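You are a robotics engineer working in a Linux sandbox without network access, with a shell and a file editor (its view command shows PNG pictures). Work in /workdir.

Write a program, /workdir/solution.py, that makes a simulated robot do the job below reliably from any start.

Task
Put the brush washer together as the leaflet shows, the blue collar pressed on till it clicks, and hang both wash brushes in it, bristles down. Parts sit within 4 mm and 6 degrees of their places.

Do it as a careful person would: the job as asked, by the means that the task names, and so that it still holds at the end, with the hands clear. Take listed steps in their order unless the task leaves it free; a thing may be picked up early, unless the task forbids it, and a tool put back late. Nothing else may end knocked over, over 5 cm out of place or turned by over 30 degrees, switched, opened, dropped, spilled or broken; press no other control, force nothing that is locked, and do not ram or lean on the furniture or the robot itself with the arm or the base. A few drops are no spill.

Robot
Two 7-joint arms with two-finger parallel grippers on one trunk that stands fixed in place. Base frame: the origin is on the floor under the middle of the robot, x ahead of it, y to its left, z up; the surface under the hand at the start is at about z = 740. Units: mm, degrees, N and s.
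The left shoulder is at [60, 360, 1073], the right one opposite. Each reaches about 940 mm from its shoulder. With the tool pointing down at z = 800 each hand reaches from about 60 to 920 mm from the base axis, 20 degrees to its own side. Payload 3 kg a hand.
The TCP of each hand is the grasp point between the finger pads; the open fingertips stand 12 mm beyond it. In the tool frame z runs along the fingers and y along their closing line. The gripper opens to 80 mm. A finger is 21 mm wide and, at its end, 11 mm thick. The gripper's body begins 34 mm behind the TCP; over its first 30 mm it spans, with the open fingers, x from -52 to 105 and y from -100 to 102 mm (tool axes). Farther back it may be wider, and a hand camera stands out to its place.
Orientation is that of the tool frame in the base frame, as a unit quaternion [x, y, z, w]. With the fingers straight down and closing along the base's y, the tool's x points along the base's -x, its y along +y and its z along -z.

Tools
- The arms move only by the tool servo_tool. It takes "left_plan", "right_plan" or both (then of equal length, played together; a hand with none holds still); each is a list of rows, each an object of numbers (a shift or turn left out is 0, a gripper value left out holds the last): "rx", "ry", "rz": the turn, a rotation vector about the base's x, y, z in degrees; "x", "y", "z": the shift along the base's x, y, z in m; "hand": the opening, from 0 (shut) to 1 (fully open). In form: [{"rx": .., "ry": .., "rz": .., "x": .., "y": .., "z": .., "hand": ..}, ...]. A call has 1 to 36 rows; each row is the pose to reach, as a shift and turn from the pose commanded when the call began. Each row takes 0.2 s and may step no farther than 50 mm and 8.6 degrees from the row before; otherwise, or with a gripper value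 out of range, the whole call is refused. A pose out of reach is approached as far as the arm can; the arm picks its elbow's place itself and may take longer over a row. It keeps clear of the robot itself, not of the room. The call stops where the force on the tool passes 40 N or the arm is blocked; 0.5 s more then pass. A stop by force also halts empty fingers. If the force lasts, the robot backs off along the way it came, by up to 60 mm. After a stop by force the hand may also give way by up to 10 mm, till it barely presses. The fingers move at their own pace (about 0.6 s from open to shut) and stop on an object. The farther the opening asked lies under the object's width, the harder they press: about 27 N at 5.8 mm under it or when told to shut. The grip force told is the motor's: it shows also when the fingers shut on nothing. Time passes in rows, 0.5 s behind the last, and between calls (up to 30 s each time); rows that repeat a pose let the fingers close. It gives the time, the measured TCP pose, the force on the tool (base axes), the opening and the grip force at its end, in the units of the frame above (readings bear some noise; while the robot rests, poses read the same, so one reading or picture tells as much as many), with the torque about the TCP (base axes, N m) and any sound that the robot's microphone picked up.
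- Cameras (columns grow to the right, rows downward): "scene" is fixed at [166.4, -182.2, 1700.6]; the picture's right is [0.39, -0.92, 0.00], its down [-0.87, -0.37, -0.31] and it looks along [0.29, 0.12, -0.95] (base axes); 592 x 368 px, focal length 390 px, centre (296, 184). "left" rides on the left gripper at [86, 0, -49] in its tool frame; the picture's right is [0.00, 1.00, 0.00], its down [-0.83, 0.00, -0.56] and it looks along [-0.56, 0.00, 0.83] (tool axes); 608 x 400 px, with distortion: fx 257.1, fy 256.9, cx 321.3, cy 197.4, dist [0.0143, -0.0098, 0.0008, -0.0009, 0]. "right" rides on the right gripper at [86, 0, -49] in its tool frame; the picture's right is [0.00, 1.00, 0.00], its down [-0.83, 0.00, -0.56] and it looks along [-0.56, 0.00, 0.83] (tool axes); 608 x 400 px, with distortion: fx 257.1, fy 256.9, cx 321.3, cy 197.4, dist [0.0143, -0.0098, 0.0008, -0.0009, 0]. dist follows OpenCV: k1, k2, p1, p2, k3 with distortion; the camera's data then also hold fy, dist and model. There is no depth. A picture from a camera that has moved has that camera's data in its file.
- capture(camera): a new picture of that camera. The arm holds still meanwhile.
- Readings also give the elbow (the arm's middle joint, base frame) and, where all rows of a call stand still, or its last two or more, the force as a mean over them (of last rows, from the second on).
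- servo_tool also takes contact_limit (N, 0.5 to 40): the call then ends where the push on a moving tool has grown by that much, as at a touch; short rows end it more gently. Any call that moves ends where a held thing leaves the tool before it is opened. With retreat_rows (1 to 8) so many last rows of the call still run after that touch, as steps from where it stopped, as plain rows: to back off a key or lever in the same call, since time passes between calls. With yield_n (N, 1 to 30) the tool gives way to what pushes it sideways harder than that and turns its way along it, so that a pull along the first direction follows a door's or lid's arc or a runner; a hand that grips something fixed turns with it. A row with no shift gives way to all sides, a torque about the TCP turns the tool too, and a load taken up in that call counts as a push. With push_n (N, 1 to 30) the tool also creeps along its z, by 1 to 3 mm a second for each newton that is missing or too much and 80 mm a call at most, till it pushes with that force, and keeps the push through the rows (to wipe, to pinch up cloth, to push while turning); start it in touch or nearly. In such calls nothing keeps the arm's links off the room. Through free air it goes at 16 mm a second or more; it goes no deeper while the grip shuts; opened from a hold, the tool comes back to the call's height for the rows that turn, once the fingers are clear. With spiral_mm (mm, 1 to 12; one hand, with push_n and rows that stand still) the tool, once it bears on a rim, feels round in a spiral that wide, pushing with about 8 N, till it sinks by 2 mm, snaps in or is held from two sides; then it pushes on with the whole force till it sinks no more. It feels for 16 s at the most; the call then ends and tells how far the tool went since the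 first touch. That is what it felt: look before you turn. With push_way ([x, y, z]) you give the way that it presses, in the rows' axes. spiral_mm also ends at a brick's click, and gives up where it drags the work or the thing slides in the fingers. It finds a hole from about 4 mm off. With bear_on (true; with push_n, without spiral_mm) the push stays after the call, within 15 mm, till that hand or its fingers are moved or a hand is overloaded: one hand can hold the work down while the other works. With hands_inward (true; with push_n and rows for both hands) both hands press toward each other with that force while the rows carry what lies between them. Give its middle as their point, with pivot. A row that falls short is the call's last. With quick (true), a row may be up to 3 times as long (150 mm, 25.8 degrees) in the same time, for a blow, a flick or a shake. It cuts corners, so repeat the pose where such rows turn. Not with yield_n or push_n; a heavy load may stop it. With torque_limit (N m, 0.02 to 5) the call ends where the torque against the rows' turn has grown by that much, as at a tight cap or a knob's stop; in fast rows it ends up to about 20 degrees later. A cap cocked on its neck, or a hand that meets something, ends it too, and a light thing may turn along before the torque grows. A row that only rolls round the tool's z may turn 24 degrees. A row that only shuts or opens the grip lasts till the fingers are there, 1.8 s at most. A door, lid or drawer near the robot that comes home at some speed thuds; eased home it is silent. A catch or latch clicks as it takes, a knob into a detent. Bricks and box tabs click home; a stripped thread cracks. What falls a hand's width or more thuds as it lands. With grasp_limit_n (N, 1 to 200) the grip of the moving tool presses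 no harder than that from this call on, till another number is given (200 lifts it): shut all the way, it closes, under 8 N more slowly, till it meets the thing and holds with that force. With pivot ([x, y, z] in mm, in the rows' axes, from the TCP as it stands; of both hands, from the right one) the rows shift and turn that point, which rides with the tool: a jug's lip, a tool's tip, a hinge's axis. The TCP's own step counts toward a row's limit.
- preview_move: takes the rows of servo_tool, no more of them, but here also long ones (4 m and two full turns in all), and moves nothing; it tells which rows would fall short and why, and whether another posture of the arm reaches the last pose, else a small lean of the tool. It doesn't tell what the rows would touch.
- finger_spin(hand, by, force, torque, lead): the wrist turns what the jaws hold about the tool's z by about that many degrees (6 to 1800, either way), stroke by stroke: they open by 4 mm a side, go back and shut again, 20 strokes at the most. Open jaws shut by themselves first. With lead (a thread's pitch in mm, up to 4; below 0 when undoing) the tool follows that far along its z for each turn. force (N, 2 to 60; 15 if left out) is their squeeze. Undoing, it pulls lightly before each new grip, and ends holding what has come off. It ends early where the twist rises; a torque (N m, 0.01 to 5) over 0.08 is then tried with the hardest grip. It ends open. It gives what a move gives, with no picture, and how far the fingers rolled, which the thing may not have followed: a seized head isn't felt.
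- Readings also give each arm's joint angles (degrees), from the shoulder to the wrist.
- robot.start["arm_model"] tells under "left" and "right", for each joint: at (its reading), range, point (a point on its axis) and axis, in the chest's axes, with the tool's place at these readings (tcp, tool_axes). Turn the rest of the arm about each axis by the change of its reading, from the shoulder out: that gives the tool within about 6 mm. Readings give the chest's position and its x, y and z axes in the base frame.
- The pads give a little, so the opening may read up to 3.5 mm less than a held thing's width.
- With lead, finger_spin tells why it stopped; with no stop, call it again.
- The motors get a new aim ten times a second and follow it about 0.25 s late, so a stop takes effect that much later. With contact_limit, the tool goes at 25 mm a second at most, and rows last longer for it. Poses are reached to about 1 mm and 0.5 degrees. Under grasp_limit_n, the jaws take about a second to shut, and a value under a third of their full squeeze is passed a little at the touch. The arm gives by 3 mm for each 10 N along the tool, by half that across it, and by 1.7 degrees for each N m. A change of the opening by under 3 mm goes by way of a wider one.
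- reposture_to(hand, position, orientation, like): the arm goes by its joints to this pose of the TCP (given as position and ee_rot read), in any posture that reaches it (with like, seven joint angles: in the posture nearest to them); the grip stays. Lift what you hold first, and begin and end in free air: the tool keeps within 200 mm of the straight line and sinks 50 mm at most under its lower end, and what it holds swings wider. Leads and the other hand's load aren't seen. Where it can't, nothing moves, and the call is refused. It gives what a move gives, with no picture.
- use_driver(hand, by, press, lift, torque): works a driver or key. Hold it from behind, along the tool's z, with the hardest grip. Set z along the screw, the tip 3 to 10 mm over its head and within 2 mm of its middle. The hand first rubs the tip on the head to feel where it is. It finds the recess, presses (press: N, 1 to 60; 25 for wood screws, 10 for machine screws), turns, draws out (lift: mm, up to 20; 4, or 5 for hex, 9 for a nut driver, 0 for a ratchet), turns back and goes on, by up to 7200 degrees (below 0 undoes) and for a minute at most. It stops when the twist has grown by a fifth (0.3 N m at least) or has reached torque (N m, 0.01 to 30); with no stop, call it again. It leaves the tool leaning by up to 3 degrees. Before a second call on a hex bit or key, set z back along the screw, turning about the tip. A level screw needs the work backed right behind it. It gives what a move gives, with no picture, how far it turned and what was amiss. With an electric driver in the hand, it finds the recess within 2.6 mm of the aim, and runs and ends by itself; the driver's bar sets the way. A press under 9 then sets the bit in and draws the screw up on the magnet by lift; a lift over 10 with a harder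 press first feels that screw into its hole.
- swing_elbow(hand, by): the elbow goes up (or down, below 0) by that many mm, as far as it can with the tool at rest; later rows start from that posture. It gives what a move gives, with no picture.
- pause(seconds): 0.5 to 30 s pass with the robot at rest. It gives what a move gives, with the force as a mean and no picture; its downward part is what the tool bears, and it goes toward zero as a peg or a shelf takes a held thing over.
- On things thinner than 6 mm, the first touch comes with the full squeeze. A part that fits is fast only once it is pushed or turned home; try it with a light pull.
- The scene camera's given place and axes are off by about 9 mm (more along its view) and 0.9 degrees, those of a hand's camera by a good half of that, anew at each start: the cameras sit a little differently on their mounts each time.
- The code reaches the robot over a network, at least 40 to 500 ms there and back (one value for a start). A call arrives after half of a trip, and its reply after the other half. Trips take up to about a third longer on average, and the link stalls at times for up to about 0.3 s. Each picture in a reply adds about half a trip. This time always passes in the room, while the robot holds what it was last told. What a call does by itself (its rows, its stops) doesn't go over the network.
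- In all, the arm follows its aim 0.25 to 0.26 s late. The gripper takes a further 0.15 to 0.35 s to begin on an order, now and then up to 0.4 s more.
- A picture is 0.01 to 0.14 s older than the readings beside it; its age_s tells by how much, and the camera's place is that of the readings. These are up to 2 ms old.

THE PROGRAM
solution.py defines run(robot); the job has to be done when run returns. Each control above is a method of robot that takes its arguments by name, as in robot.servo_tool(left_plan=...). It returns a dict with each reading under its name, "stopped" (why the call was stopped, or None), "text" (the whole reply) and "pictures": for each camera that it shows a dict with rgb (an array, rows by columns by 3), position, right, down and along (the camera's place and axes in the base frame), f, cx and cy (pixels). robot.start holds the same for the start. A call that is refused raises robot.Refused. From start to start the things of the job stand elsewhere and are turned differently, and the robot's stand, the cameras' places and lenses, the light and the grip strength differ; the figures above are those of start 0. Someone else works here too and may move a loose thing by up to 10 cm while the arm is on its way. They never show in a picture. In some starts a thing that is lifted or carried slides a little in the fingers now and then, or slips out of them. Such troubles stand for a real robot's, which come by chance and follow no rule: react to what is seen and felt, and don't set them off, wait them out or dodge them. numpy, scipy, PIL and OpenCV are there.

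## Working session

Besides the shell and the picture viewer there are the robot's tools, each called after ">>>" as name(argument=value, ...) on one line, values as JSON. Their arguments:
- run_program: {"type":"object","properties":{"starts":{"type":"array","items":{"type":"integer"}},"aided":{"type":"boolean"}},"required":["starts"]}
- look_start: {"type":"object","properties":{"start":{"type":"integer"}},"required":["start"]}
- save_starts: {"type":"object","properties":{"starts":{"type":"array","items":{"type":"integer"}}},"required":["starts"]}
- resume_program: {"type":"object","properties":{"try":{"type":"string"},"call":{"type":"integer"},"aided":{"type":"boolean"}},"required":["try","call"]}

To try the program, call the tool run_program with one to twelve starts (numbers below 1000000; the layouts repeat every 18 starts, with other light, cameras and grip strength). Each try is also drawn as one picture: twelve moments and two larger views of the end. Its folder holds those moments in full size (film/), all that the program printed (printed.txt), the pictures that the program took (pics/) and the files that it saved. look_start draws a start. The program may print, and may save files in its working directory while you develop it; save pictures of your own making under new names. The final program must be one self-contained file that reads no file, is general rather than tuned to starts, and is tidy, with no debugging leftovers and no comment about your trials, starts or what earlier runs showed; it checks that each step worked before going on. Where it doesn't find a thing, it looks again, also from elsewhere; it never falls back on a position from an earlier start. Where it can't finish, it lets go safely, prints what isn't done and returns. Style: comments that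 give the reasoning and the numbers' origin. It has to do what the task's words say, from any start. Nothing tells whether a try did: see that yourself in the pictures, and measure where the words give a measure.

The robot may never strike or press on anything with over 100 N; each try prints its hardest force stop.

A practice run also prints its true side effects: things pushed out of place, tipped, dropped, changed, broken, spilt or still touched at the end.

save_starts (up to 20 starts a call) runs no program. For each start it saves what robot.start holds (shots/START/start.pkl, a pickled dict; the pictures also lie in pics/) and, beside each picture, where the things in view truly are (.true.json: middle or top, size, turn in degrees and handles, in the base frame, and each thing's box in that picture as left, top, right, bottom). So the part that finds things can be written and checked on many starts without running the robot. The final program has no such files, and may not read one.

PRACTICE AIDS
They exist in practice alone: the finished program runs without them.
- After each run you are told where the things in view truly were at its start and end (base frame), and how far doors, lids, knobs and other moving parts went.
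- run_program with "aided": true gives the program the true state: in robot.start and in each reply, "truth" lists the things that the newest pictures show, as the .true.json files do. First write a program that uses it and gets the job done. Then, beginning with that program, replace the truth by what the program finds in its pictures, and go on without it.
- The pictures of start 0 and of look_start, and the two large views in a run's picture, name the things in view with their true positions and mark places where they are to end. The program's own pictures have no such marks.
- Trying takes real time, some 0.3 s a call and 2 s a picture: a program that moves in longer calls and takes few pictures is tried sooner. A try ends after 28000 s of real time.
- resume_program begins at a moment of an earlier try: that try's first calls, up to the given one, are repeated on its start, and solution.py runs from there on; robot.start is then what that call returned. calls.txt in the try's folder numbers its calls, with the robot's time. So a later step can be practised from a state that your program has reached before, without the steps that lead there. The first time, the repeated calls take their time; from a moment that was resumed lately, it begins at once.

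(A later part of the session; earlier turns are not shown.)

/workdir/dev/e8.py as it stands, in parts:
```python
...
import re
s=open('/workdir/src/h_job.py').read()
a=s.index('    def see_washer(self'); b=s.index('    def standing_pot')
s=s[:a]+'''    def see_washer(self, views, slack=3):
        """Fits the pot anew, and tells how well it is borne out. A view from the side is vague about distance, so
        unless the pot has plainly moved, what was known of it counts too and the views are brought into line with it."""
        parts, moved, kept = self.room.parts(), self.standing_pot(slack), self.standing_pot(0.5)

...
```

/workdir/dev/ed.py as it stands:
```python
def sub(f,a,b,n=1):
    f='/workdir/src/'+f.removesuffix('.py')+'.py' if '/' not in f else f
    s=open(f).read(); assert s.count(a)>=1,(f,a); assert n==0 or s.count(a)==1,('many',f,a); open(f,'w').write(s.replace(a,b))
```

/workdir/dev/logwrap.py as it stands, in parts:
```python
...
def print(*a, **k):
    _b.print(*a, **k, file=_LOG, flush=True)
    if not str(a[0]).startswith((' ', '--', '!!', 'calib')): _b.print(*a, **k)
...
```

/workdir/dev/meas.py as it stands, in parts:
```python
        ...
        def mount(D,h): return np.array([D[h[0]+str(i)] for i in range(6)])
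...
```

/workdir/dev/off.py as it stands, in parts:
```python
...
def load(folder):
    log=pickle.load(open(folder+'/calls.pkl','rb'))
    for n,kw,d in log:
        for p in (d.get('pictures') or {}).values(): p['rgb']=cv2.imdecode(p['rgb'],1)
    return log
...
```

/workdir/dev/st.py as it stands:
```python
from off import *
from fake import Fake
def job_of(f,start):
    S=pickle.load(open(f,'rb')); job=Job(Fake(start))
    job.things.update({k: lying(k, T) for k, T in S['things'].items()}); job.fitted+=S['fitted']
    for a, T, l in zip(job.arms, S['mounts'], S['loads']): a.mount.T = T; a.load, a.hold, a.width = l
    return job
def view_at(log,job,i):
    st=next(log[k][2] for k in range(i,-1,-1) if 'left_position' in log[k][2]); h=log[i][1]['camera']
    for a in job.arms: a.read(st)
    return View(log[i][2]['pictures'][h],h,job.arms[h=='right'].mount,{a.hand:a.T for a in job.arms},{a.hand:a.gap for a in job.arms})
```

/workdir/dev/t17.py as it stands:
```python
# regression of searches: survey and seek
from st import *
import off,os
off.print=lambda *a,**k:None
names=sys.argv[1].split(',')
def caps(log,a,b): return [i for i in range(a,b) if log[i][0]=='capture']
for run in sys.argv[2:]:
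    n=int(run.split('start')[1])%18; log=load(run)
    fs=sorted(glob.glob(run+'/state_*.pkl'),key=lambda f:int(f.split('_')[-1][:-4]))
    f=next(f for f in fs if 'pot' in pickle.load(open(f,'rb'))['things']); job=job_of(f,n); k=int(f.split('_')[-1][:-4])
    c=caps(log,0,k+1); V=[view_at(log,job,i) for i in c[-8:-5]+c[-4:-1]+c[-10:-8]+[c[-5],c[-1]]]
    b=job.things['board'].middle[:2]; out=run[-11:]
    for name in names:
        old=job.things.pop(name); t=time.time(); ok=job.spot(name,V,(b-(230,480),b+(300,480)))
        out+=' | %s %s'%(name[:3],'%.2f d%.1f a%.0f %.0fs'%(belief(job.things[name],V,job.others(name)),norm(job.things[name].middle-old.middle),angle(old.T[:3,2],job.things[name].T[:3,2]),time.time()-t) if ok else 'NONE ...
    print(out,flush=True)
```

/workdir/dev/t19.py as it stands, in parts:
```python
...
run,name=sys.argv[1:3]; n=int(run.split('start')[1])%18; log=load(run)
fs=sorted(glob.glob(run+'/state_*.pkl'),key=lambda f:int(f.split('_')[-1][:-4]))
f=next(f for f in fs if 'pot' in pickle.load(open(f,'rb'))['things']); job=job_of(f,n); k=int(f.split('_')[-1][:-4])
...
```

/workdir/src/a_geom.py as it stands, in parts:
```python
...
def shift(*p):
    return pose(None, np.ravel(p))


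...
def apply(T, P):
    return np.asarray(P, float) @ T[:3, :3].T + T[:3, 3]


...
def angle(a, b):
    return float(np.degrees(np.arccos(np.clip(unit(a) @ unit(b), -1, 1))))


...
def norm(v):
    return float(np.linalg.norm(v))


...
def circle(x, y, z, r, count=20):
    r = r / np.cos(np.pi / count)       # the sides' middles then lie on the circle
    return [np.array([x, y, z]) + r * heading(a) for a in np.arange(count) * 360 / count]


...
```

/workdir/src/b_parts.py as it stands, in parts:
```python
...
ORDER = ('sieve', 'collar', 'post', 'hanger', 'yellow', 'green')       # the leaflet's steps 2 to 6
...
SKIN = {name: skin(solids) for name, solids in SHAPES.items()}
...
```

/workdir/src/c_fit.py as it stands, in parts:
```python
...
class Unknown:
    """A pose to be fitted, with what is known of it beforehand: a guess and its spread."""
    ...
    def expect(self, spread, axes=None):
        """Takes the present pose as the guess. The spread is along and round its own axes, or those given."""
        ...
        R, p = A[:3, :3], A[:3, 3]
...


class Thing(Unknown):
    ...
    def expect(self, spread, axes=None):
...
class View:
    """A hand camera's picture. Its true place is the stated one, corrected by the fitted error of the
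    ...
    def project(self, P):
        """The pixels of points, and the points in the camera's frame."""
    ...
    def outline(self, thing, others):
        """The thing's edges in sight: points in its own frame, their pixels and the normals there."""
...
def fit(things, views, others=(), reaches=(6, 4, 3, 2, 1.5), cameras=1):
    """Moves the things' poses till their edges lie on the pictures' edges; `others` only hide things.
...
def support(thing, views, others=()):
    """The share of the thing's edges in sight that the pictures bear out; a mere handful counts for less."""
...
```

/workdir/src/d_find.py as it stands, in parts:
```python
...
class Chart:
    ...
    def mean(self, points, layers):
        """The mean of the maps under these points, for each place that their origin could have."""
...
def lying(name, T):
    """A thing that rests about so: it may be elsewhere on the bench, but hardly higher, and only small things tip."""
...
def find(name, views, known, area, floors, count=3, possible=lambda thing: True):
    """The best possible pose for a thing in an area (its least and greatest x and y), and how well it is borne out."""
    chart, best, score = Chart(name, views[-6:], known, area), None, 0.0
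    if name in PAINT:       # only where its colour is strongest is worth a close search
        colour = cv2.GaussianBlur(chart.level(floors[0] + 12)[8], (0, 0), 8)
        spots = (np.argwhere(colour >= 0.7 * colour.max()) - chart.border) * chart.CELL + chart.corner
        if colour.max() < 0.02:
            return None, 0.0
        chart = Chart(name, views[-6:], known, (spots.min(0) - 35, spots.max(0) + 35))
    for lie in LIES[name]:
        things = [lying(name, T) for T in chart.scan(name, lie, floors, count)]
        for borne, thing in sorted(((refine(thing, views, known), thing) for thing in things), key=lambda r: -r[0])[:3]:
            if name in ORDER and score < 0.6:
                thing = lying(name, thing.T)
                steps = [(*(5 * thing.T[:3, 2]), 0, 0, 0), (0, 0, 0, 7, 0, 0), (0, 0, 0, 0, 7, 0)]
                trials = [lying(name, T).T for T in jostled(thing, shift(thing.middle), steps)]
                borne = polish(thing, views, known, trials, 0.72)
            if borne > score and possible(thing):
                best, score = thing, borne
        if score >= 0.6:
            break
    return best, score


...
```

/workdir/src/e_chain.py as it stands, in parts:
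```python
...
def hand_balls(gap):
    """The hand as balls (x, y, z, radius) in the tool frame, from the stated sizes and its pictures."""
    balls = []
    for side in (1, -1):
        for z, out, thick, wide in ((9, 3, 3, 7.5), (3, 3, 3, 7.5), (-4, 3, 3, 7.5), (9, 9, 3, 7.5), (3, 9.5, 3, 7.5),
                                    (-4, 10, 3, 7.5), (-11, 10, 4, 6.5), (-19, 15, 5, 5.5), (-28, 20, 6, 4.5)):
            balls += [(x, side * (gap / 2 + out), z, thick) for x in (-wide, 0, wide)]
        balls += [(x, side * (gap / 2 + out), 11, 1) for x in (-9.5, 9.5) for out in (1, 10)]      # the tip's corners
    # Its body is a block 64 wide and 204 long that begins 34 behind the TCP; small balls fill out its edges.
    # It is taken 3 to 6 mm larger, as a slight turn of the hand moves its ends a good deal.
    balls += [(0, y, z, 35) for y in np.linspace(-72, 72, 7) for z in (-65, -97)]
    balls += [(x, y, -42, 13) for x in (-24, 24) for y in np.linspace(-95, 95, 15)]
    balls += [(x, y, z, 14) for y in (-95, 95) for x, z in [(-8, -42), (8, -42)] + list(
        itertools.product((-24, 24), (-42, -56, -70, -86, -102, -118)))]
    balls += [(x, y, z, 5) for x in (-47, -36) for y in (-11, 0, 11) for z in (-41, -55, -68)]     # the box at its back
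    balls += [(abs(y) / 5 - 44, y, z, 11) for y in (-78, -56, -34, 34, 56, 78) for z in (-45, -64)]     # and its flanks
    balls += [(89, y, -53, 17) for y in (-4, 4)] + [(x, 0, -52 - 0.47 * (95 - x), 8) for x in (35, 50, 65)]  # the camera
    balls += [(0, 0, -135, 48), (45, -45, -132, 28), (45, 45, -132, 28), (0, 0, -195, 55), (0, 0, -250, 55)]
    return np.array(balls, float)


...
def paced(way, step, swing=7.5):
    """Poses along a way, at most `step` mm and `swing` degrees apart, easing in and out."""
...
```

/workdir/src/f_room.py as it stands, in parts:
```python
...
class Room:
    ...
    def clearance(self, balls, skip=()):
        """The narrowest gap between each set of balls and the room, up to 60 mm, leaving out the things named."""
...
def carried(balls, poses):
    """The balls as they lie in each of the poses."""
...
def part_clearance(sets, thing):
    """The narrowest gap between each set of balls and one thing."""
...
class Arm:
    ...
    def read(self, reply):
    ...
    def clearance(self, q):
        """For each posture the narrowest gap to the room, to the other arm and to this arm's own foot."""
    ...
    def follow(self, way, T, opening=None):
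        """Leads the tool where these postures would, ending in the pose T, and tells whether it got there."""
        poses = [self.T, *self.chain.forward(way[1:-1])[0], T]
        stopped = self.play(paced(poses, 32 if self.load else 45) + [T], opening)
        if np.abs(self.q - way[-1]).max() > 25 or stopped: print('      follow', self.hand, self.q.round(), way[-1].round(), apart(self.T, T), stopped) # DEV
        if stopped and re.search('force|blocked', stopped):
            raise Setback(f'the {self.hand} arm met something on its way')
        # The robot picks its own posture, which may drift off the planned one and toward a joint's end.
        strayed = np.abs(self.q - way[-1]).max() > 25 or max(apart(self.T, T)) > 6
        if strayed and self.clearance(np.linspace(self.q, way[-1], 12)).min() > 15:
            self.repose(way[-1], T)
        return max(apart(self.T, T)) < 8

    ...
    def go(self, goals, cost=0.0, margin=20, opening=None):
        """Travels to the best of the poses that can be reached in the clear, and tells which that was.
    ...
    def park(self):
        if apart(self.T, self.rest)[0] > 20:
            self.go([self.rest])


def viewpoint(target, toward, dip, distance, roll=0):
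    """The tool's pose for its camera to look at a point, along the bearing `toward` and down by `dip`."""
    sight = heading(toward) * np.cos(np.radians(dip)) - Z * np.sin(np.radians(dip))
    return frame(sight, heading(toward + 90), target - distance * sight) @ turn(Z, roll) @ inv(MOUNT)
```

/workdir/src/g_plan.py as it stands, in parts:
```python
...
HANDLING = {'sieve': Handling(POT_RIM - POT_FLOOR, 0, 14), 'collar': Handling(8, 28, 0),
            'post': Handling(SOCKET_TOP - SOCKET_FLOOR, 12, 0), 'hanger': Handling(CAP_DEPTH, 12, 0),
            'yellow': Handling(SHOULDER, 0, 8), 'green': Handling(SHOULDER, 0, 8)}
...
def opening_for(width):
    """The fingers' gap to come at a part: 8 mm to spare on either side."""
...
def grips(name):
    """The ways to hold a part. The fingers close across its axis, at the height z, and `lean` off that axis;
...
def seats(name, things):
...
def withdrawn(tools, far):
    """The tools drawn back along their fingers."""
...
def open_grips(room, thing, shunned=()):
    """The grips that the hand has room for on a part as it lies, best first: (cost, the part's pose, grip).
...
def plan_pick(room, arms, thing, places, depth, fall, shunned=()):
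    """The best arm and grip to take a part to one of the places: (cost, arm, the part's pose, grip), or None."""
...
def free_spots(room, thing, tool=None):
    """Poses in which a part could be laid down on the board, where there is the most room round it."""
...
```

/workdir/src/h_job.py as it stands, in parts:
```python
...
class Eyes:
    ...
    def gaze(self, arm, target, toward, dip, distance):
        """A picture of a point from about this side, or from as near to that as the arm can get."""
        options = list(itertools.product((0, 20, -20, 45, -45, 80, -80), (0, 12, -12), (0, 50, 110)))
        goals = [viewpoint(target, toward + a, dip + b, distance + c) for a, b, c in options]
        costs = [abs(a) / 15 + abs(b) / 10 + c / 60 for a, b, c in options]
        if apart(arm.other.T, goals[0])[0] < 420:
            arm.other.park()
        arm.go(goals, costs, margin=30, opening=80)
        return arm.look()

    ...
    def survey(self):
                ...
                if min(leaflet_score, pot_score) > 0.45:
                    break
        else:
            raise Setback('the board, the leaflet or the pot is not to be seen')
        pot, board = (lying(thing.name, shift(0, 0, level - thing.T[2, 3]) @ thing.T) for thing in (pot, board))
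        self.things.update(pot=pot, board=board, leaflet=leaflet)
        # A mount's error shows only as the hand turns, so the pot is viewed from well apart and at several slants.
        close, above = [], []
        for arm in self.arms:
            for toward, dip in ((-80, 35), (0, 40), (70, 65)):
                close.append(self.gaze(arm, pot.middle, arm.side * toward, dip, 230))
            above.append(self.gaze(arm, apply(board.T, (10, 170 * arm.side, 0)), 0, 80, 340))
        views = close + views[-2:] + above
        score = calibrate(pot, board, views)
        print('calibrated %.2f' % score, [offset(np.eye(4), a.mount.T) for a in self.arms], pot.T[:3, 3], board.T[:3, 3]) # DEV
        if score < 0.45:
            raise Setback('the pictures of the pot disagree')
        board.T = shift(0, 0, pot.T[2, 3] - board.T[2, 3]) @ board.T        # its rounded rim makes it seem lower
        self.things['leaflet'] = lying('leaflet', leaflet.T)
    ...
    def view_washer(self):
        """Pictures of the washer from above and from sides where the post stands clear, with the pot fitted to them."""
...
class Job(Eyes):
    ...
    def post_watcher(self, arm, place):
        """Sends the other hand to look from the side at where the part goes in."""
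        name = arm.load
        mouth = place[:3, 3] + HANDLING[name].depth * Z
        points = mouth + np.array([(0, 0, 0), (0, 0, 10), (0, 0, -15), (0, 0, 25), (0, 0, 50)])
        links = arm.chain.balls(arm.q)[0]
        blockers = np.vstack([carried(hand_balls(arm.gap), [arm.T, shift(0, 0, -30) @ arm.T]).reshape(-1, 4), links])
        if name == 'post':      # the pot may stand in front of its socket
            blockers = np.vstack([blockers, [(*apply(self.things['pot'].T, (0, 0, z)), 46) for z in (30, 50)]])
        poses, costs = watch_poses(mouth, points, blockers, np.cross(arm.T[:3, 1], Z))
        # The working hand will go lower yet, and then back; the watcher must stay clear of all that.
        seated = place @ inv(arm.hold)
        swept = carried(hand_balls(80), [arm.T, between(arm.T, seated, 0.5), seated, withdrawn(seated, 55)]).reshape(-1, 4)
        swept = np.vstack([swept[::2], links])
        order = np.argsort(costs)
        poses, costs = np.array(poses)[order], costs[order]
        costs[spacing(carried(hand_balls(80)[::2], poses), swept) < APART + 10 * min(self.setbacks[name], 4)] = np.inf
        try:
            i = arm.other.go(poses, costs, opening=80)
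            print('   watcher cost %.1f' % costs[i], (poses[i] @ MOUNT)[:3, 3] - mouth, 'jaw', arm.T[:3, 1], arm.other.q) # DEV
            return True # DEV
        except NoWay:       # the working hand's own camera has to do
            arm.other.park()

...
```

```bash
cd /workdir/dev; export OMP_NUM_THREADS=1; cat > t20.py <<'E'
# replay still_there on all recorded picks
from st import *
import off
off.print=lambda *a,**k:None
name=sys.argv[1]; cases=[]
for run in sorted(glob.glob('../runs/01[78]*')+glob.glob('../runs/020*')):
    n=int(run.split('start')[1])%18; log=None
    for f in sorted(glob.glob(run+'/state_*.pkl'),key=lambda f:int(f.split('_')[-1][:-4])):
        S=pickle.load(open(f,'rb'))
        if S['fitted']==list(ORDER[:ORDER.index(name)]) and name not in S.get('doubted',()) and not any(l[0] for l in S['loads']) and name in S['things']:
            log=load(run); job=job_of(f,n); c=[i for i in range(S['n']+1,S['n']+8) if log[i][0]=='capture'][:2]
            if len(c)==2 and c[1]==c[0]+2: cases.append((run[-11:],job,[view_at(log,job,i) for i in c]))
            break
pickle.dump([(r,{k:t.T for k,t in j.things.items()},[(v.stated,v.mount.T,v.f,v.centre,v.lens,v.rgb,v.hand,v.tools,v.gaps) for v in V]) for r,j,V in cases],open(f'picks_{name}.pkl','wb'))
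E
cat > t21.py <<'E'
from off import *
import off,os
name=sys.argv[1]
def mk(a):
    st,m,f,c,l,rgb,h,tools,gaps=a; M=Unknown(m,(1,)*6)
    return View(dict(along=st[:3,2],right=st[:3,0],position=st[:3,3],f=f[0],fy=f[1],cx=c[0],cy=c[1],dist=l,rgb=rgb),h,M,tools,gaps)
def shows_(near):
    def shows(self,pixels,C,margin=5):
        inside=(C[:,2]>near)&(pixels>margin).all(1)&(pixels<self.size-margin).all(1); u,v=np.clip(pixels,0,self.size-1).astype(int).T
        return inside&(self.open[v,u]>0)
    return shows
for r,T,V in pickle.load(open(f'picks_{name}.pkl','rb')):
    V=[mk(v) for v in V]; out=r
    for near,reaches in ((25,(6,4,3,2,1.5)),(70,(6,4,3,2,1.5)),(25,(12,8,6,4,3,2))):
        View.shows=shows_(near); th={k:lying(k,t) for k,t in T.items()}; t=th.pop(name); o=list(th.values()); out+=' |'
        for v in V:
            b=t.T; t.expect((2,2,.7,1.5,1.5,2),shift(t.middle)); fit([t],[v],o,reaches,cameras=0)
            out+=' %.2f n%3d m%.1f'%(support(t,[v],o),len(v.outline(t,o)[0]),np.linalg.norm(apply(t.T,SKIN[name])-apply(b,SKIN[name]),axis=1).max())
    print(out,'near %.0f'%V[1].project(apply(t.T,SKIN[name]))[1][:,2].min())
E
python t20.py post; python t21.py post; python t20.py yellow; python t21.py yellow
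```

```text
017_start19 | 0.82 n180 m1.1 0.87 n180 m1.9 | 0.82 n180 m1.1 0.87 n180 m1.9 | 0.86 n180 m1.9 0.49 n180 m1.5 near 80
017_start23 | 0.71 n112 m1.5 0.60 n 83 m0.7 | 0.71 n112 m1.5 0.60 n 83 m0.7 | 0.74 n112 m1.9 0.64 n 84 m1.9 near 91
017_start32 | 0.72 n112 m2.5 0.67 n 78 m0.8 | 0.72 n112 m2.5 0.63 n 78 m1.2 | 0.75 n112 m2.9 0.65 n 80 m2.3 near 69
017_start34 | 0.56 n104 m2.8 0.56 n104 m1.5 | 0.56 n104 m2.8 0.56 n104 m1.5 | 0.58 n104 m3.0 0.57 n104 m1.1 near 89
017_start35 | 0.77 n124 m2.0 0.47 n 16 m0.9 | 0.77 n124 m2.0 0.00 n  0 m0.0 | 0.76 n124 m2.0 0.62 n 16 m5.4 near 49
018_start24 | 0.69 n102 m0.6 0.68 n 94 m0.5 | 0.69 n102 m0.6 0.68 n 94 m0.5 | 0.71 n102 m1.1 0.69 n 96 m0.8 near 81
018_start28 | 0.64 n 96 m0.8 0.75 n 90 m0.9 | 0.64 n 96 m0.8 0.75 n 90 m0.9 | 0.65 n 96 m1.0 0.75 n 90 m0.4 near 82
018_start29 | 0.60 n112 m0.9 0.61 n 84 m0.8 | 0.60 n112 m0.9 0.61 n 84 m0.8 | 0.65 n112 m2.1 0.66 n 84 m2.9 near 90
018_start30 | 0.64 n 95 m2.2 0.59 n 91 m1.3 | 0.64 n 95 m2.2 0.59 n 91 m1.3 | 0.66 n 96 m2.2 0.61 n 91 m2.1 near 82
018_start33 | 0.69 n172 m1.8 0.54 n 80 m1.0 | 0.69 n172 m1.8 0.54 n 80 m1.0 | 0.75 n172 m2.9 0.65 n 82 m2.2 near 97
018_start37 | 0.79 n124 m1.2 0.76 n124 m1.9 | 0.79 n124 m1.2 0.76 n124 m1.9 | 0.86 n124 m1.8 0.75 n124 m1.0 near 94
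018_start49 | 0.69 n112 m1.0 0.54 n 82 m0.9 | 0.69 n112 m1.0 0.54 n 82 m0.9 | 0.70 n112 m1.0 0.53 n 82 m1.9 near 95
018_start50 | 0.64 n112 m1.5 0.56 n 82 m1.0 | 0.64 n112 m1.5 0.56 n 82 m1.0 | 0.67 n112 m1.8 0.59 n 84 m2.4 near 86
018_start53 | 0.81 n180 m2.2 0.73 n124 m1.2 | 0.81 n180 m2.2 0.74 n102 m1.1 | 0.82 n180 m2.5 0.33 n171 m5.3 near 63
020_start36 | 0.64 n 99 m1.8 0.59 n 98 m1.2 | 0.64 n 99 m1.8 0.59 n 98 m1.2 | 0.66 n 99 m1.7 0.61 n 98 m1.5 near 87
020_start38 | 0.68 n112 m1.7 0.57 n 82 m0.5 | 0.68 n112 m1.7 0.57 n 82 m0.5 | 0.70 n112 m1.9 0.59 n 82 m1.4 near 99
020_start39 | 0.63 n102 m1.8 0.67 n155 m1.5 | 0.63 n102 m1.8 0.67 n155 m1.5 | 0.65 n102 m1.8 0.66 n157 m2.6 near 89
020_start40 | 0.57 n180 m2.1 0.47 n180 m7.1 | 0.57 n180 m2.1 0.15 n 90 m3.4 | 0.57 n180 m2.9 0.48 n180 m7.2 near 51
020_start41 | 0.62 n112 m1.7 0.57 n 82 m0.6 | 0.62 n112 m1.7 0.57 n 82 m0.6 | 0.66 n112 m1.8 0.62 n 83 m2.1 near 98
020_start42 | 0.71 n112 m1.4 0.67 n108 m0.8 | 0.71 n112 m1.4 0.67 n108 m0.8 | 0.75 n112 m4.6 0.73 n112 m1.9 near 101
020_start46 | 0.74 n 98 m1.2 0.73 n 90 m0.5 | 0.74 n 98 m1.2 0.73 n 90 m0.5 | 0.74 n 98 m1.6 0.74 n 92 m0.7 near 82
020_start48 | 0.77 n112 m3.8 0.68 n112 m1.1 | 0.77 n112 m3.8 0.68 n112 m1.1 | 0.79 n112 m3.9 0.71 n112 m1.6 near 91
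020_start52 | 0.84 n124 m0.6 0.52 n 16 m1.2 | 0.84 n124 m0.6 0.52 n 16 m1.2 | 0.83 n124 m0.7 0.70 n124 m1.4 near 85
017_start19 | 0.84 n175 m1.0 0.79 n129 m0.6 | 0.84 n175 m1.0 0.79 n129 m0.6 | 0.83 n175 m1.0 0.79 n129 m0.6 near 83
017_start23 | 0.79 n166 m1.1 0.81 n134 m0.7 | 0.79 n166 m1.1 0.81 n134 m0.7 | 0.79 n166 m1.1 0.81 n134 m0.8 near 90
017_start34 | 0.83 n177 m1.2 0.83 n133 m0.7 | 0.83 n177 m1.2 0.83 n133 m0.7 | 0.82 n177 m1.2 0.84 n132 m0.7 near 87
018_start24 | 0.80 n170 m1.3 0.79 n137 m0.5 | 0.80 n170 m1.3 0.79 n137 m0.5 | 0.80 n170 m1.2 0.80 n137 m0.6 near 97
018_start27 | 0.81 n170 m1.4 0.80 n137 m0.6 | 0.81 n170 m1.4 0.80 n137 m0.6 | 0.81 n169 m1.3 0.81 n137 m0.5 near 96
018_start28 | 0.81 n175 m1.4 0.77 n127 m0.4 | 0.81 n175 m1.4 0.77 n127 m0.4 | 0.80 n174 m1.3 0.77 n127 m0.5 near 81
018_start29 | 0.79 n164 m0.7 0.79 n129 m0.9 | 0.79 n164 m0.7 0.79 n129 m0.9 | 0.79 n164 m0.6 0.79 n129 m0.9 near 92
018_start33 | 0.81 n172 m1.2 0.79 n140 m0.4 | 0.81 n172 m1.2 0.79 n140 m0.4 | 0.81 n172 m1.1 0.79 n140 m0.5 near 97
018_start37 | 0.82 n166 m1.4 0.82 n133 m0.3 | 0.82 n166 m1.4 0.82 n133 m0.3 | 0.82 n166 m1.4 0.82 n133 m0.4 near 99
018_start49 | 0.80 n143 m0.8 0.71 n 54 m2.2 | 0.80 n143 m0.8 0.71 n 54 m2.2 | 0.80 n143 m0.8 0.72 n 54 m2.5 near 76
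018_start50 | 0.76 n182 m0.9 0.73 n160 m0.9 | 0.76 n182 m0.9 0.72 n157 m0.9 | 0.77 n182 m1.0 0.73 n160 m1.0 near 67
018_start53 | 0.82 n120 m1.4 0.84 n108 m1.2 | 0.82 n120 m1.4 0.84 n108 m1.2 | 0.83 n120 m1.4 0.86 n109 m1.8 near 101
020_start36 | 0.80 n174 m1.3 0.79 n128 m0.8 | 0.80 n174 m1.3 0.79 n128 m0.8 | 0.80 n174 m1.2 0.80 n128 m0.8 near 80
020_start38 | 0.83 n137 m0.8 0.71 n 55 m1.5 | 0.83 n137 m0.8 0.71 n 55 m1.5 | 0.83 n137 m0.8 0.72 n 55 m1.8 near 81
020_start39 | 0.82 n180 m1.4 0.82 n138 m0.6 | 0.82 n180 m1.4 0.82 n138 m0.6 | 0.82 n180 m1.4 0.81 n138 m0.6 near 92
020_start40 | 0.78 n161 m0.7 0.72 n110 m1.1 | 0.78 n161 m0.7 0.63 n 67 m1.5 | 0.79 n161 m0.8 0.71 n110 m1.0 near 3
020_start41 | 0.79 n171 m0.9 0.77 n137 m0.5 | 0.79 n171 m0.9 0.77 n137 m0.5 | 0.79 n171 m0.9 0.77 n137 m0.5 near 103
020_start42 | 0.82 n175 m1.7 0.82 n132 m0.6 | 0.82 n175 m1.7 0.82 n132 m0.6 | 0.82 n176 m1.5 0.82 n132 m0.6 near 94
020_start44 | 0.82 n172 m1.1 0.82 n135 m0.5 | 0.82 n172 m1.1 0.82 n135 m0.5 | 0.83 n172 m1.0 0.83 n135 m0.7 near 97
020_start45 | 0.82 n161 m1.7 0.79 n133 m0.5 | 0.82 n161 m1.7 0.79 n133 m0.5 | 0.82 n161 m1.7 0.80 n133 m0.5 near 95
020_start46 | 0.82 n172 m1.5 0.80 n136 m0.5 | 0.82 n172 m1.5 0.80 n136 m0.5 | 0.81 n172 m1.4 0.80 n136 m0.6 near 97
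020_start48 | 0.83 n177 m1.2 0.81 n133 m0.7 | 0.83 n177 m1.2 0.81 n133 m0.7 | 0.83 n177 m1.2 0.81 n132 m0.8 near 85
020_start52 | 0.85 n167 m1.6 0.82 n128 m0.5 | 0.85 n167 m1.6 0.82 n128 m0.5 | 0.86 n168 m1.6 0.82 n127 m1.0 near 87
```

```bash
cd /workdir/dev; export OMP_NUM_THREADS=1; cat > t22.py <<'E'
exec(open('t21.py').read().split('for r,T,V in')[0])
ims=[]
for r,T,V in pickle.load(open(f'picks_{name}.pkl','rb')):
    if r not in sys.argv[2:]: continue
    V=[mk(v) for v in V]; th={k:lying(k,t) for k,t in T.items()}; t=th.pop(name); o=list(th.values()); print(t.T)
    for v in V:
        im=cv2.resize(v.rgb[:,:,::-1],None,fx=3,fy=3,interpolation=cv2.INTER_CUBIC)
        for col in ((0,0,255),(0,255,0)):
            p=v.outline(t,o)[1]
            for u in p: cv2.circle(im,tuple(int(round(a)) for a in (u+0.5)*3-0.5),1,col,-1)
            if col[2]: t.expect((2,2,.7,1.5,1.5,2),shift(t.middle)); fit([t],[v],o,cameras=0)
        c=(p.mean(0)*3).astype(int); im=cv2.copyMakeBorder(im,300,300,300,300,0); ims.append(im[c[1]+50:c[1]+550,c[0]+150:c[0]+450][::-1,::-1])
cv2.imwrite('v.png',np.hstack(ims))
E
python t22.py post 020_start40 020_start48
```

```text
[[ -0.     1.     0.03 706.57]
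 [ -0.01  -0.03   1.    18.59]
 [  1.     0.     0.01 755.4 ]
 [  0.     0.     0.     1.  ]]
[[  0.     1.     0.01 655.5 ]
 [  0.01  -0.01   1.    78.78]
 [  1.     0.    -0.01 764.03]
 [  0.     0.     0.     1.  ]]
```

View /workdir/dev/v.png

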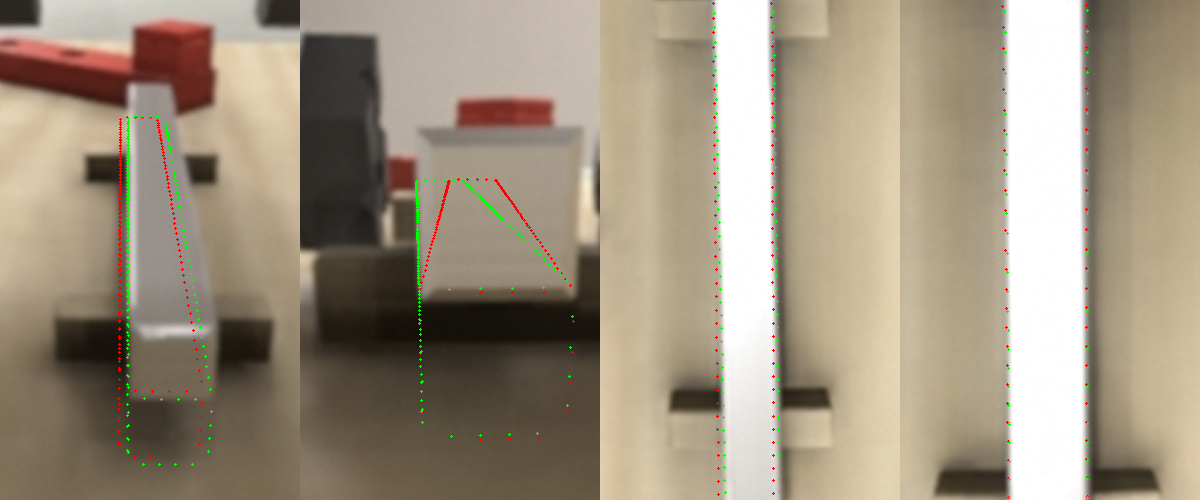

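```bash
cd /workdir/dev; export OMP_NUM_THREADS=1; cat > e10.py <<'E'
from ed import sub
sub('d_find',"steps = [(*(5 * thing.T[:3, 2]), 0, 0, 0), (0, 0, 0, 7, 0, 0), (0, 0, 0, 0, 7, 0)]",
 "steps = [(*(5 * thing.T[:3, 2]), 0, 0, 0), (0, 0, 8, 0, 0, 0), (0, 0, 0, 7, 0, 0), (0, 0, 0, 0, 7, 0)]")
sub('e_chain','''        for z, out, thick, wide in ((9, 3, 3, 7.5), (3, 3, 3, 7.5), (-4, 3, 3, 7.5), (9, 9, 3, 7.5), (3, 9.5, 3, 7.5),
                                    (-4, 10, 3, 7.5), (-11, 10, 4, 6.5), (-19, 15, 5, 5.5), (-28, 20, 6, 4.5)):
            balls += [(x, side * (gap / 2 + out), z, thick) for x in (-wide, 0, wide)]
''','''        # A finger's pad, its inner side and its back, which slopes outward by about 30 degrees.
        for z, out, radius in ((9, 3, 3), (3, 3, 3), (-4, 3, 3), (-11, 10, 4), (-19, 15, 5), (-28, 20, 6),
                               (9, 9.5, 3), (3, 13, 3), (-4, 17, 3), (-11, 20, 4), (-19, 23, 5), (-28, 27, 6)):
            balls += [(x * (10.5 - radius), side * (gap / 2 + out), z, radius) for x in (-1, 0, 1)]
''')
sub('f_room','''            self.go([self.rest])
''','''            self.go([self.rest])

    def make_room(self):
        """Sends the other arm to its rest; if this one bars its way, this one goes first."""
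        try:
            self.other.park()
        except NoWay:
            self.park()
            self.other.park()
''')
s=open('/workdir/src/h_job.py').read()
s=s.replace("arm.other.park()","arm.make_room()").replace("""has to do
            arm.make_room()""","""has to do
            arm.other.park()""")
s=s.replace("""        for arm in self.arms:
            arm.park()
        views = self.view_washer()""","""        for arm in self.arms:
            arm.make_room()
        views = self.view_washer()""")
open('/workdir/src/h_job.py','w').write(s)
sub('f_room',"paced(poses, 32 if self.load else 45)","paced(poses, 22 if self.load else 45)")
E
python e10.py; grep -n "park()\|make_room" ../src/h_job.py; (python t17.py post ../runs/020_start3* ../runs/018_start2* > a.log 2>&1 &) ; python t17.py post ../runs/020_start4[0-8]; cat a.log; grep -h "spot post" ../runs/020_start*/log.txt | cut -c1-100
```

```text
32:            arm.make_room()
282:        arm.make_room()
321:        arm.make_room()
350:            arm.other.park()
368:            arm.make_room()
455:        arm.make_room()
477:            arm.make_room()
544:        arm.park()
020_start40 | pos 0.57 d8.7 a1 30s
020_start41 | pos 0.61 d0.3 a0 8s
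020_start42 | pos 0.64 d0.2 a0 7s
020_start43 | pos 0.70 d0.5 a0 8s
020_start44 | pos 0.58 d0.2 a0 25s
020_start45 | pos 0.71 d1.5 a1 6s
020_start46 | pos 0.68 d0.4 a0 5s
020_start48 | pos 0.66 d0.4 a0 5s
020_start36 | pos 0.62 d0.3 a0 7s
020_start38 | pos 0.64 d1.8 a0 8s
020_start39 | pos 0.70 d0.5 a0 7s
018_start24 | pos 0.56 d0.4 a1 22s
018_start27 | pos 0.69 d0.1 a0 7s
018_start28 | pos 0.56 d1.0 a180 24s
018_start29 | pos 0.69 d0.2 a0 6s
   spot post 0.65 (array([594.32, -61.51, 763.14]), array([ 0.01,  1.  , -0.01]))
   spot post 0.63 (array([660.78,   4.94, 763.43]), array([-0.01,  1.  , -0.01]))
   spot post 0.74 (array([764.04, 119.91, 763.27]), array([ 0.02,  1.  , -0.  ]))
   spot post 0.54 (array([708.78,  84.05, 755.89]), array([0.03, 1.  , 0.01]))
   spot post 0.58 (array([705.9 ,  82.98, 763.89]), array([0.04, 1.  , 0.01]))
   spot post 0.62 (array([700.99,  82.03, 763.54]), array([ 0.01,  1.  , -0.  ]))
   spot post 0.65 (array([764.57,  -4.69, 762.97]), array([0.01, 1.  , 0.  ]))
   spot post 0.66 (array([717.01,  -1.96, 759.12]), array([0.62, 0.78, 0.09]))
   spot post 0.72 (array([656.69, 133.99, 763.01]), array([ 0.02,  1.  , -0.01]))
   spot post 0.58 (array([613.16,  28.73, 763.93]), array([-0.03,  1.  , -0.  ]))
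   spot post 0.62 (array([613.7 ,  27.9 , 761.74]), array([-0.02,  1.  , -0.01]))
   spot post 0.75 (array([662.75,  67.15, 763.12]), array([0.01, 1.  , 0.01]))
   spot post 0.67 (array([662.51,  67.77, 760.8 ]), array([0.01, 1.  , 0.  ]))
   spot post 0.66 (array([662.12,  67.85, 761.78]), array([0.01, 1.  , 0.02]))
   spot post 0.67 (array([662.17,  67.61, 761.73]), array([0.01, 1.  , 0.02]))
   spot post 0.68 (array([700.91,  32.68, 763.87]), array([-0.04,  1.  ,  0.01]))
   spot post 0.67 (array([656.35, 144.27, 763.38]), array([ 0.01,  1.  , -0.01]))
   spot post 0.73 (array([714.75, -20.31, 763.7 ]), array([0.09, 1.  , 0.  ]))
```

```bash
cd /workdir/dev; export OMP_NUM_THREADS=1; cat > e11.py <<'E'
from ed import sub
sub('g_plan','''    if name == 'sieve':     # by the knob
        rows = [(spin, lean, 77, 0, 12.6, abs(lean) / 20)
                for spin in range(0, 360, 30) for lean in (0, 20, -20, 45, -45, 60, -60)]
''','''    if name == 'sieve':     # by the knob, or by the stem if it has toppled and the knob lies on the bench
        holds = [(lean, 77, 12.6) for lean in (0, 20, 45, 60)] + [(lean, z, 5) for lean in (60, 66, 75) for z in (45, 53)]
        rows = [(spin, side * lean, z, 0, width, lean / 20)
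                for spin in range(0, 360, 30) for side in (1, -1) for lean, z, width in holds]
''')
sub('g_plan','''        rows = [(spin, lean, z, back, 18.4, abs(lean) / 20 + (z - 25) / 2 + back / 3 + 0.3 * (spin % 180 > 0))
                for spin in (0, 90, 180, 270) for lean in (0, 15, -15, 30, -30, 75, -75) for z in (25, 27, 29)
                for back in ((0, 4) if abs(lean) > 45 else (0,))]
''','''        rows = [(spin, side * lean, z, back, 18.4, lean / 20 + abs(z - 25) / 2 + back / 3 + 0.3 * (spin % 180 > 0))
                for spin in (0, 90, 180, 270) for side in (1, -1) for lean in (0, 15, 30, 45, 57, 66, 75)
                for z in (23, 25, 27, 29) for back in ((0, 4, 7) if lean > 45 else (0,))]
''')
sub('g_plan','''        ways[better] = np.stack([shift(0, 0, depth + 40 - short) @ tools, tools, withdrawn(tools, 45)], 1)[better]
        cost[better] = new[better]
    return ways, cost
''','''        ways[better] = np.stack([shift(0, 0, depth + 40 - short) @ tools, tools, withdrawn(tools, 45)], 1)[better]
        cost[better] = new[better]
    return ways, cost + 5 * (1 - places[:, 2, 2])       # a part is best laid down as it will sit
''')
E
python e11.py; cat > t23.py <<'E'
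from st import *
run,st,name=sys.argv[1],int(sys.argv[2]),sys.argv[3]; n=int(run.split('start')[1])%18
job=job_of(f'../runs/{run}/state_{st}.pkl',n); th=job.things[name]; H=HANDLING[name]; print(th.T)
t=time.time(); print(len(open_grips(job.room,th)),'grips')
print('direct',plan_pick(job.room,job.arms,th,seats(name,job.things),H.depth,H.fall) is not None, time.time()-t)
print('detour',plan_pick(job.room,job.arms,th,free_spots(job.room,th),10,6) is not None, time.time()-t)
E
python t23.py 020_start43 48 sieve; python t23.py 020_start48 129 hanger
```

```text
[[ -0.07  -0.99   0.11 454.19]
 [ -0.42   0.13   0.9  261.44]
 [ -0.91   0.02  -0.42 791.64]
 [  0.     0.     0.     1.  ]]
0 grips
direct False 0.13302397727966309
detour False 0.31995177268981934
[[  0.    -0.01   1.   450.45]
 [  1.     0.01  -0.   359.56]
 [ -0.01   1.     0.01 761.8 ]
 [  0.     0.     0.     1.  ]]
5 grips
   plan hanger left cost 10.0 grip at [ 0.  7. 27.] along [-0.   -0.91 -0.41] x [-0.   -0.41  0.91]
direct True 1.7359423637390137
   plan hanger left cost 12.6 grip at [ 0.  7. 27.] along [-0.   -0.91 -0.41] x [-0.   -0.41  0.91]
detour True 4.616270542144775
```

```bash
cd /workdir/dev; export OMP_NUM_THREADS=1; cat > t24.py <<'E'
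from st import *
run,st,name=sys.argv[1],int(sys.argv[2]),sys.argv[3]; n=int(run.split('start')[1])%18
job=job_of(f'../runs/{run}/state_{st}.pkl',n); th=job.things[name]; room=job.room
for g in grips(name):
    T=th.T@g.tool
    if T[2,2]<-0.45 and abs(T[2,1])<0.3:
        B=hand_balls(opening_for(g.width)); a=room.clearance(carried(B,[T])[0][:,None],skip=[name]); B2=hand_balls(g.width+5); b=part_clearance(carried(B2,[T])[0][:,None],th)
        print(g.tool[:3,3],'lean %.0f'%angle(g.tool[:3,2],-Z),'down %.2f'%T[2,2],'room %.1f'%a.min(),B[a.argmin()],'self %.1f'%b.min(),B2[b.argmin()])
E
python t24.py 020_start43 48 sieve;  python t24.py 020_start48 129 hanger | head -40
```

```text
[ 0.  0. 77.] lean 60 down -0.57 room -14.1 [ -8. -95. -42.  14.] self 2.6 [ 7.5 11.8  3.   3. ]
[ 0.  0. 45.] lean 60 down -0.57 room -12.5 [-24. -95. -42.  14.] self 2.5 [-7.5  8.  -4.   3. ]
[ 0.  0. 53.] lean 60 down -0.57 room -14.6 [-24. -95. -42.  14.] self 1.4 [-7.5  8.  -4.   3. ]
[ 0.  0. 45.] lean 66 down -0.66 room -9.1 [-24. -95. -42.  14.] self 2.5 [7.5 8.  3.  3. ]
[ 0.  0. 53.] lean 66 down -0.66 room -12.7 [-24. -95. -42.  14.] self 1.5 [-7.5  8.  -4.   3. ]
[ 0.  0. 45.] lean 75 down -0.77 room -1.8 [-24. -95. -42.  14.] self 2.6 [7.5 8.  3.  3. ]
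[ 0.  0. 53.] lean 75 down -0.77 room -5.4 [-24. -95. -42.  14.] self 1.7 [-7.5 -8.  -4.   3. ]
[ 0.  0. 77.] lean 60 down -0.57 room -40.7 [ 89.   4. -53.  17.] self 2.6 [ -7.5 -11.8   3.    3. ]
[ 0.  0. 45.] lean 60 down -0.57 room -27.1 [ 89.   4. -53.  17.] self 2.5 [ 7.5 -8.  -4.   3. ]
[ 0.  0. 53.] lean 60 down -0.57 room -30.5 [ 89.   4. -53.  17.] self 1.4 [ 7.5  8.  -4.   3. ]
[ 0.  0. 45.] lean 66 down -0.66 room -17.0 [ 89.   4. -53.  17.] self 2.5 [-7.5 -8.   3.   3. ]
[ 0.  0. 53.] lean 66 down -0.66 room -20.4 [ 89.   4. -53.  17.] self 1.5 [ 7.5 -8.  -4.   3. ]
[ 0.  0. 45.] lean 75 down -0.77 room -1.8 [ 24.  95. -42.  14.] self 2.6 [-7.5 -8.   3.   3. ]
[ 0.  0. 53.] lean 75 down -0.77 room -5.4 [ 24.  95. -42.  14.] self 1.7 [ 7.5 -8.  -4.   3. ]
[ 0.  0. 23.] lean 30 down -0.51 room -44.6 [ 89.  -4. -53.  17.] self -4.1 [-9.5 12.7 11.   1. ]
[ 0.  0. 25.] lean 30 down -0.51 room -44.6 [ 89.  -4. -53.  17.] self -2.1 [-9.5 12.7 11.   1. ]
[ 0.  0. 27.] lean 30 down -0.51 room -44.6 [ 89.  -4. -53.  17.] self -0.1 [-9.5 12.7 11.   1. ]
[ 0.  0. 29.] lean 30 down -0.51 room -44.6 [ 89.  -4. -53.  17.] self 1.9 [-9.5 12.7 11.   1. ]
[ 0.  0. 23.] lean 45 down -0.71 room -19.4 [ 89.  -4. -53.  17.] self -4.3 [-9.5 21.7 11.   1. ]
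[ 0.  0. 25.] lean 45 down -0.71 room -19.4 [ 89.  -4. -53.  17.] self -2.3 [-9.5 12.7 11.   1. ]
[ 0.  0. 27.] lean 45 down -0.71 room -19.4 [ 89.  -4. -53.  17.] self -0.3 [-9.5 21.7 11.   1. ]
[ 0.  0. 29.] lean 45 down -0.71 room -19.4 [ 89.  -4. -53.  17.] self 1.7 [-9.5 21.7 11.   1. ]
[ 0.  0. 23.] lean 57 down -0.84 room -8.8 [ 89.  -4. -53.  17.] self -3.8 [-9.5 21.7 11.   1. ]
[ 0.  4. 23.] lean 57 down -0.84 room -4.8 [ 89.  -4. -53.  17.] self -3.8 [-9.5 21.7 11.   1. ]
[ 0.  7. 23.] lean 57 down -0.84 room -1.8 [ 89.  -4. -53.  17.] self -3.8 [-9.5 21.7 11.   1. ]
[ 0.  0. 25.] lean 57 down -0.84 room -8.8 [ 89.  -4. -53.  17.] self -1.8 [-9.5 21.7 11.   1. ]
[ 0.  4. 25.] lean 57 down -0.84 room -4.8 [ 89.  -4. -53.  17.] self -1.8 [-9.5 21.7 11.   1. ]
[ 0.  7. 25.] lean 57 down -0.84 room -1.8 [ 89.  -4. -53.  17.] self -1.8 [-9.5 12.7 11.   1. ]
[ 0.  0. 27.] lean 57 down -0.84 room -8.7 [ 89.  -4. -53.  17.] self 0.2 [-9.5 21.7 11.   1. ]
[ 0.  4. 27.] lean 57 down -0.84 room -4.7 [ 89.  -4. -53.  17.] self 0.2 [-9.5 21.7 11.   1. ]
[ 0.  7. 27.] lean 57 down -0.84 room -1.7 [ 89.  -4. -53.  17.] self 0.2 [-9.5 12.7 11.   1. ]
[ 0.  0. 29.] lean 57 down -0.84 room -8.7 [ 89.  -4. -53.  17.] self 2.2 [-9.5 21.7 11.   1. ]
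[ 0.  4. 29.] lean 57 down -0.84 room -4.7 [ 89.  -4. -53.  17.] self 2.2 [-9.5 21.7 11.   1. ]
[ 0.  7. 29.] lean 57 down -0.84 room -1.7 [ 89.  -4. -53.  17.] self 2.2 [-9.5 21.7 11.   1. ]
[ 0.  0. 23.] lean 66 down -0.92 room -3.6 [ 9.5 18.2 11.   1. ] self -3.0 [-9.5 12.7 11.   1. ]
[ 0.  4. 23.] lean 66 down -0.92 room 0.2 [  9.5 -18.2  11.    1. ] self -3.0 [-9.5 12.7 11.   1. ]
[ 0.  7. 23.] lean 66 down -0.92 room 3.2 [  9.5 -18.2  11.    1. ] self -3.0 [-9.5 12.7 11.   1. ]
[ 0.  0. 25.] lean 66 down -0.92 room -3.5 [ 9.5 18.2 11.   1. ] self -1.0 [-9.5 12.7 11.   1. ]
[ 0.  4. 25.] lean 66 down -0.92 room 0.2 [  9.5 -18.2  11.    1. ] self -1.0 [-9.5 12.7 11.   1. ]
[ 0.  7. 25.] lean 66 down -0.92 room 3.2 [  9.5 -18.2  11.    1. ] self -1.0 [-9.5 12.7 11.   1. ]
[ 0.  0. 27.] lean 66 down -0.92 room -3.5 [ 9.5 18.2 11.   1. ] self 1.0 [-9.5 12.7 11.   1. ]
[ 0.  4. 27.] lean 66 down -0.92 room 0.2 [  9.5 -18.2  11.    1. ] self 1.0 [-9.5 12.7 11.   1. ]
[ 0.  7. 27.] lean 66 down -0.92 room 3.2 [  9.5 -18.2  11.    1. ] self 1.0 [-9.5 12.7 11.   1. ]
[ 0.  0. 29.] lean 66 down -0.92 room -3.5 [ 9.5 18.2 11.   1. ] self 2.5 [  0.  -14.7   9.    3. ]
[ 0.  4. 29.] lean 66 down -0.92 room 0.2 [  9.5 -18.2  11.    1. ] self 2.5 [-7.5 14.7  3.   3. ]
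[ 0.  7. 29.] lean 66 down -0.92 room 3.2 [  9.5 -18.2  11.    1. ] self 2.5 [-7.5 14.7  3.   3. ]
[ 0.  0. 23.] lean 75 down -0.97 room -2.7 [ 9.5 18.2 11.   1. ] self -1.8 [-9.5 12.7 11.   1. ]
[ 0.  4. 23.] lean 75 down -0.97 room 1.0 [  9.5 -18.2  11.    1. ] self -1.8 [-9.5 12.7 11.   1. ]
[ 0.  7. 23.] lean 75 down -0.97 room 4.0 [  9.5 -18.2  11.    1. ] self -1.8 [-9.5 12.7 11.   1. ]
[ 0.  0. 25.] lean 75 down -0.97 room -2.7 [ 9.5 18.2 11.   1. ] self 0.2 [-9.5 12.7 11.   1. ]
[ 0.  4. 25.] lean 75 down -0.97 room 1.0 [  9.5 -18.2  11.    1. ] self 0.2 [-9.5 12.7 11.   1. ]
[ 0.  7. 25.] lean 75 down -0.97 room 4.0 [  9.5 -18.2  11.    1. ] self 0.2 [-9.5 12.7 11.   1. ]
[ 0.  0. 27.] lean 75 down -0.97 room -2.7 [ 9.5 18.2 11.   1. ] self 2.2 [-9.5 21.7 11.   1. ]
[ 0.  4. 27.] lean 75 down -0.97 room 1.1 [  9.5 -18.2  11.    1. ] self 2.2 [-9.5 12.7 11.   1. ]Exception ignored on flushing sys.stdout:
BrokenPipeError: [Errno 32] Broken pipe
```

```bash
cd /workdir; ls; wc -l src/*; cat dev/build.sh; ls runs | tail -20
```

```text
__pycache__
dev
pics
runs
shots
solution.py
src
start0
   210 src/a_geom.py
    64 src/b_parts.py
   206 src/c_fit.py
   233 src/d_find.py
   128 src/e_chain.py
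   283 src/f_room.py
   193 src/g_plan.py
   555 src/h_job.py
  1872 total
#!/bin/bash
# build.sh            -> development build (records calls)
# build.sh final      -> clean build
# build.sh x file.py  -> experiment: library + file
cd /workdir
if [ "$1" = final ]; then cat src/*.py | grep -v '# DEV$' > solution.py
elif [ "$1" = x ]; then cat src/*.py "$2" dev/logwrap.py > solution.py
elif [ "$1" = resume ]; then cat src/*.py dev/logwrap.py $3 > solution.py; python -c "print('_STATE = _pk.loads(%r)' % open('$2','rb').read())" >> solution.py
else cat src/*.py dev/logwrap.py > solution.py; fi
python -m py_compile solution.py && wc -l solution.py
018_start30
018_start33
018_start37
018_start49
018_start50
018_start53
019_start30
020_start36
020_start38
020_start39
020_start40
020_start41
020_start42
020_start43
020_start44
020_start45
020_start46
020_start48
020_start52
021_start45
```

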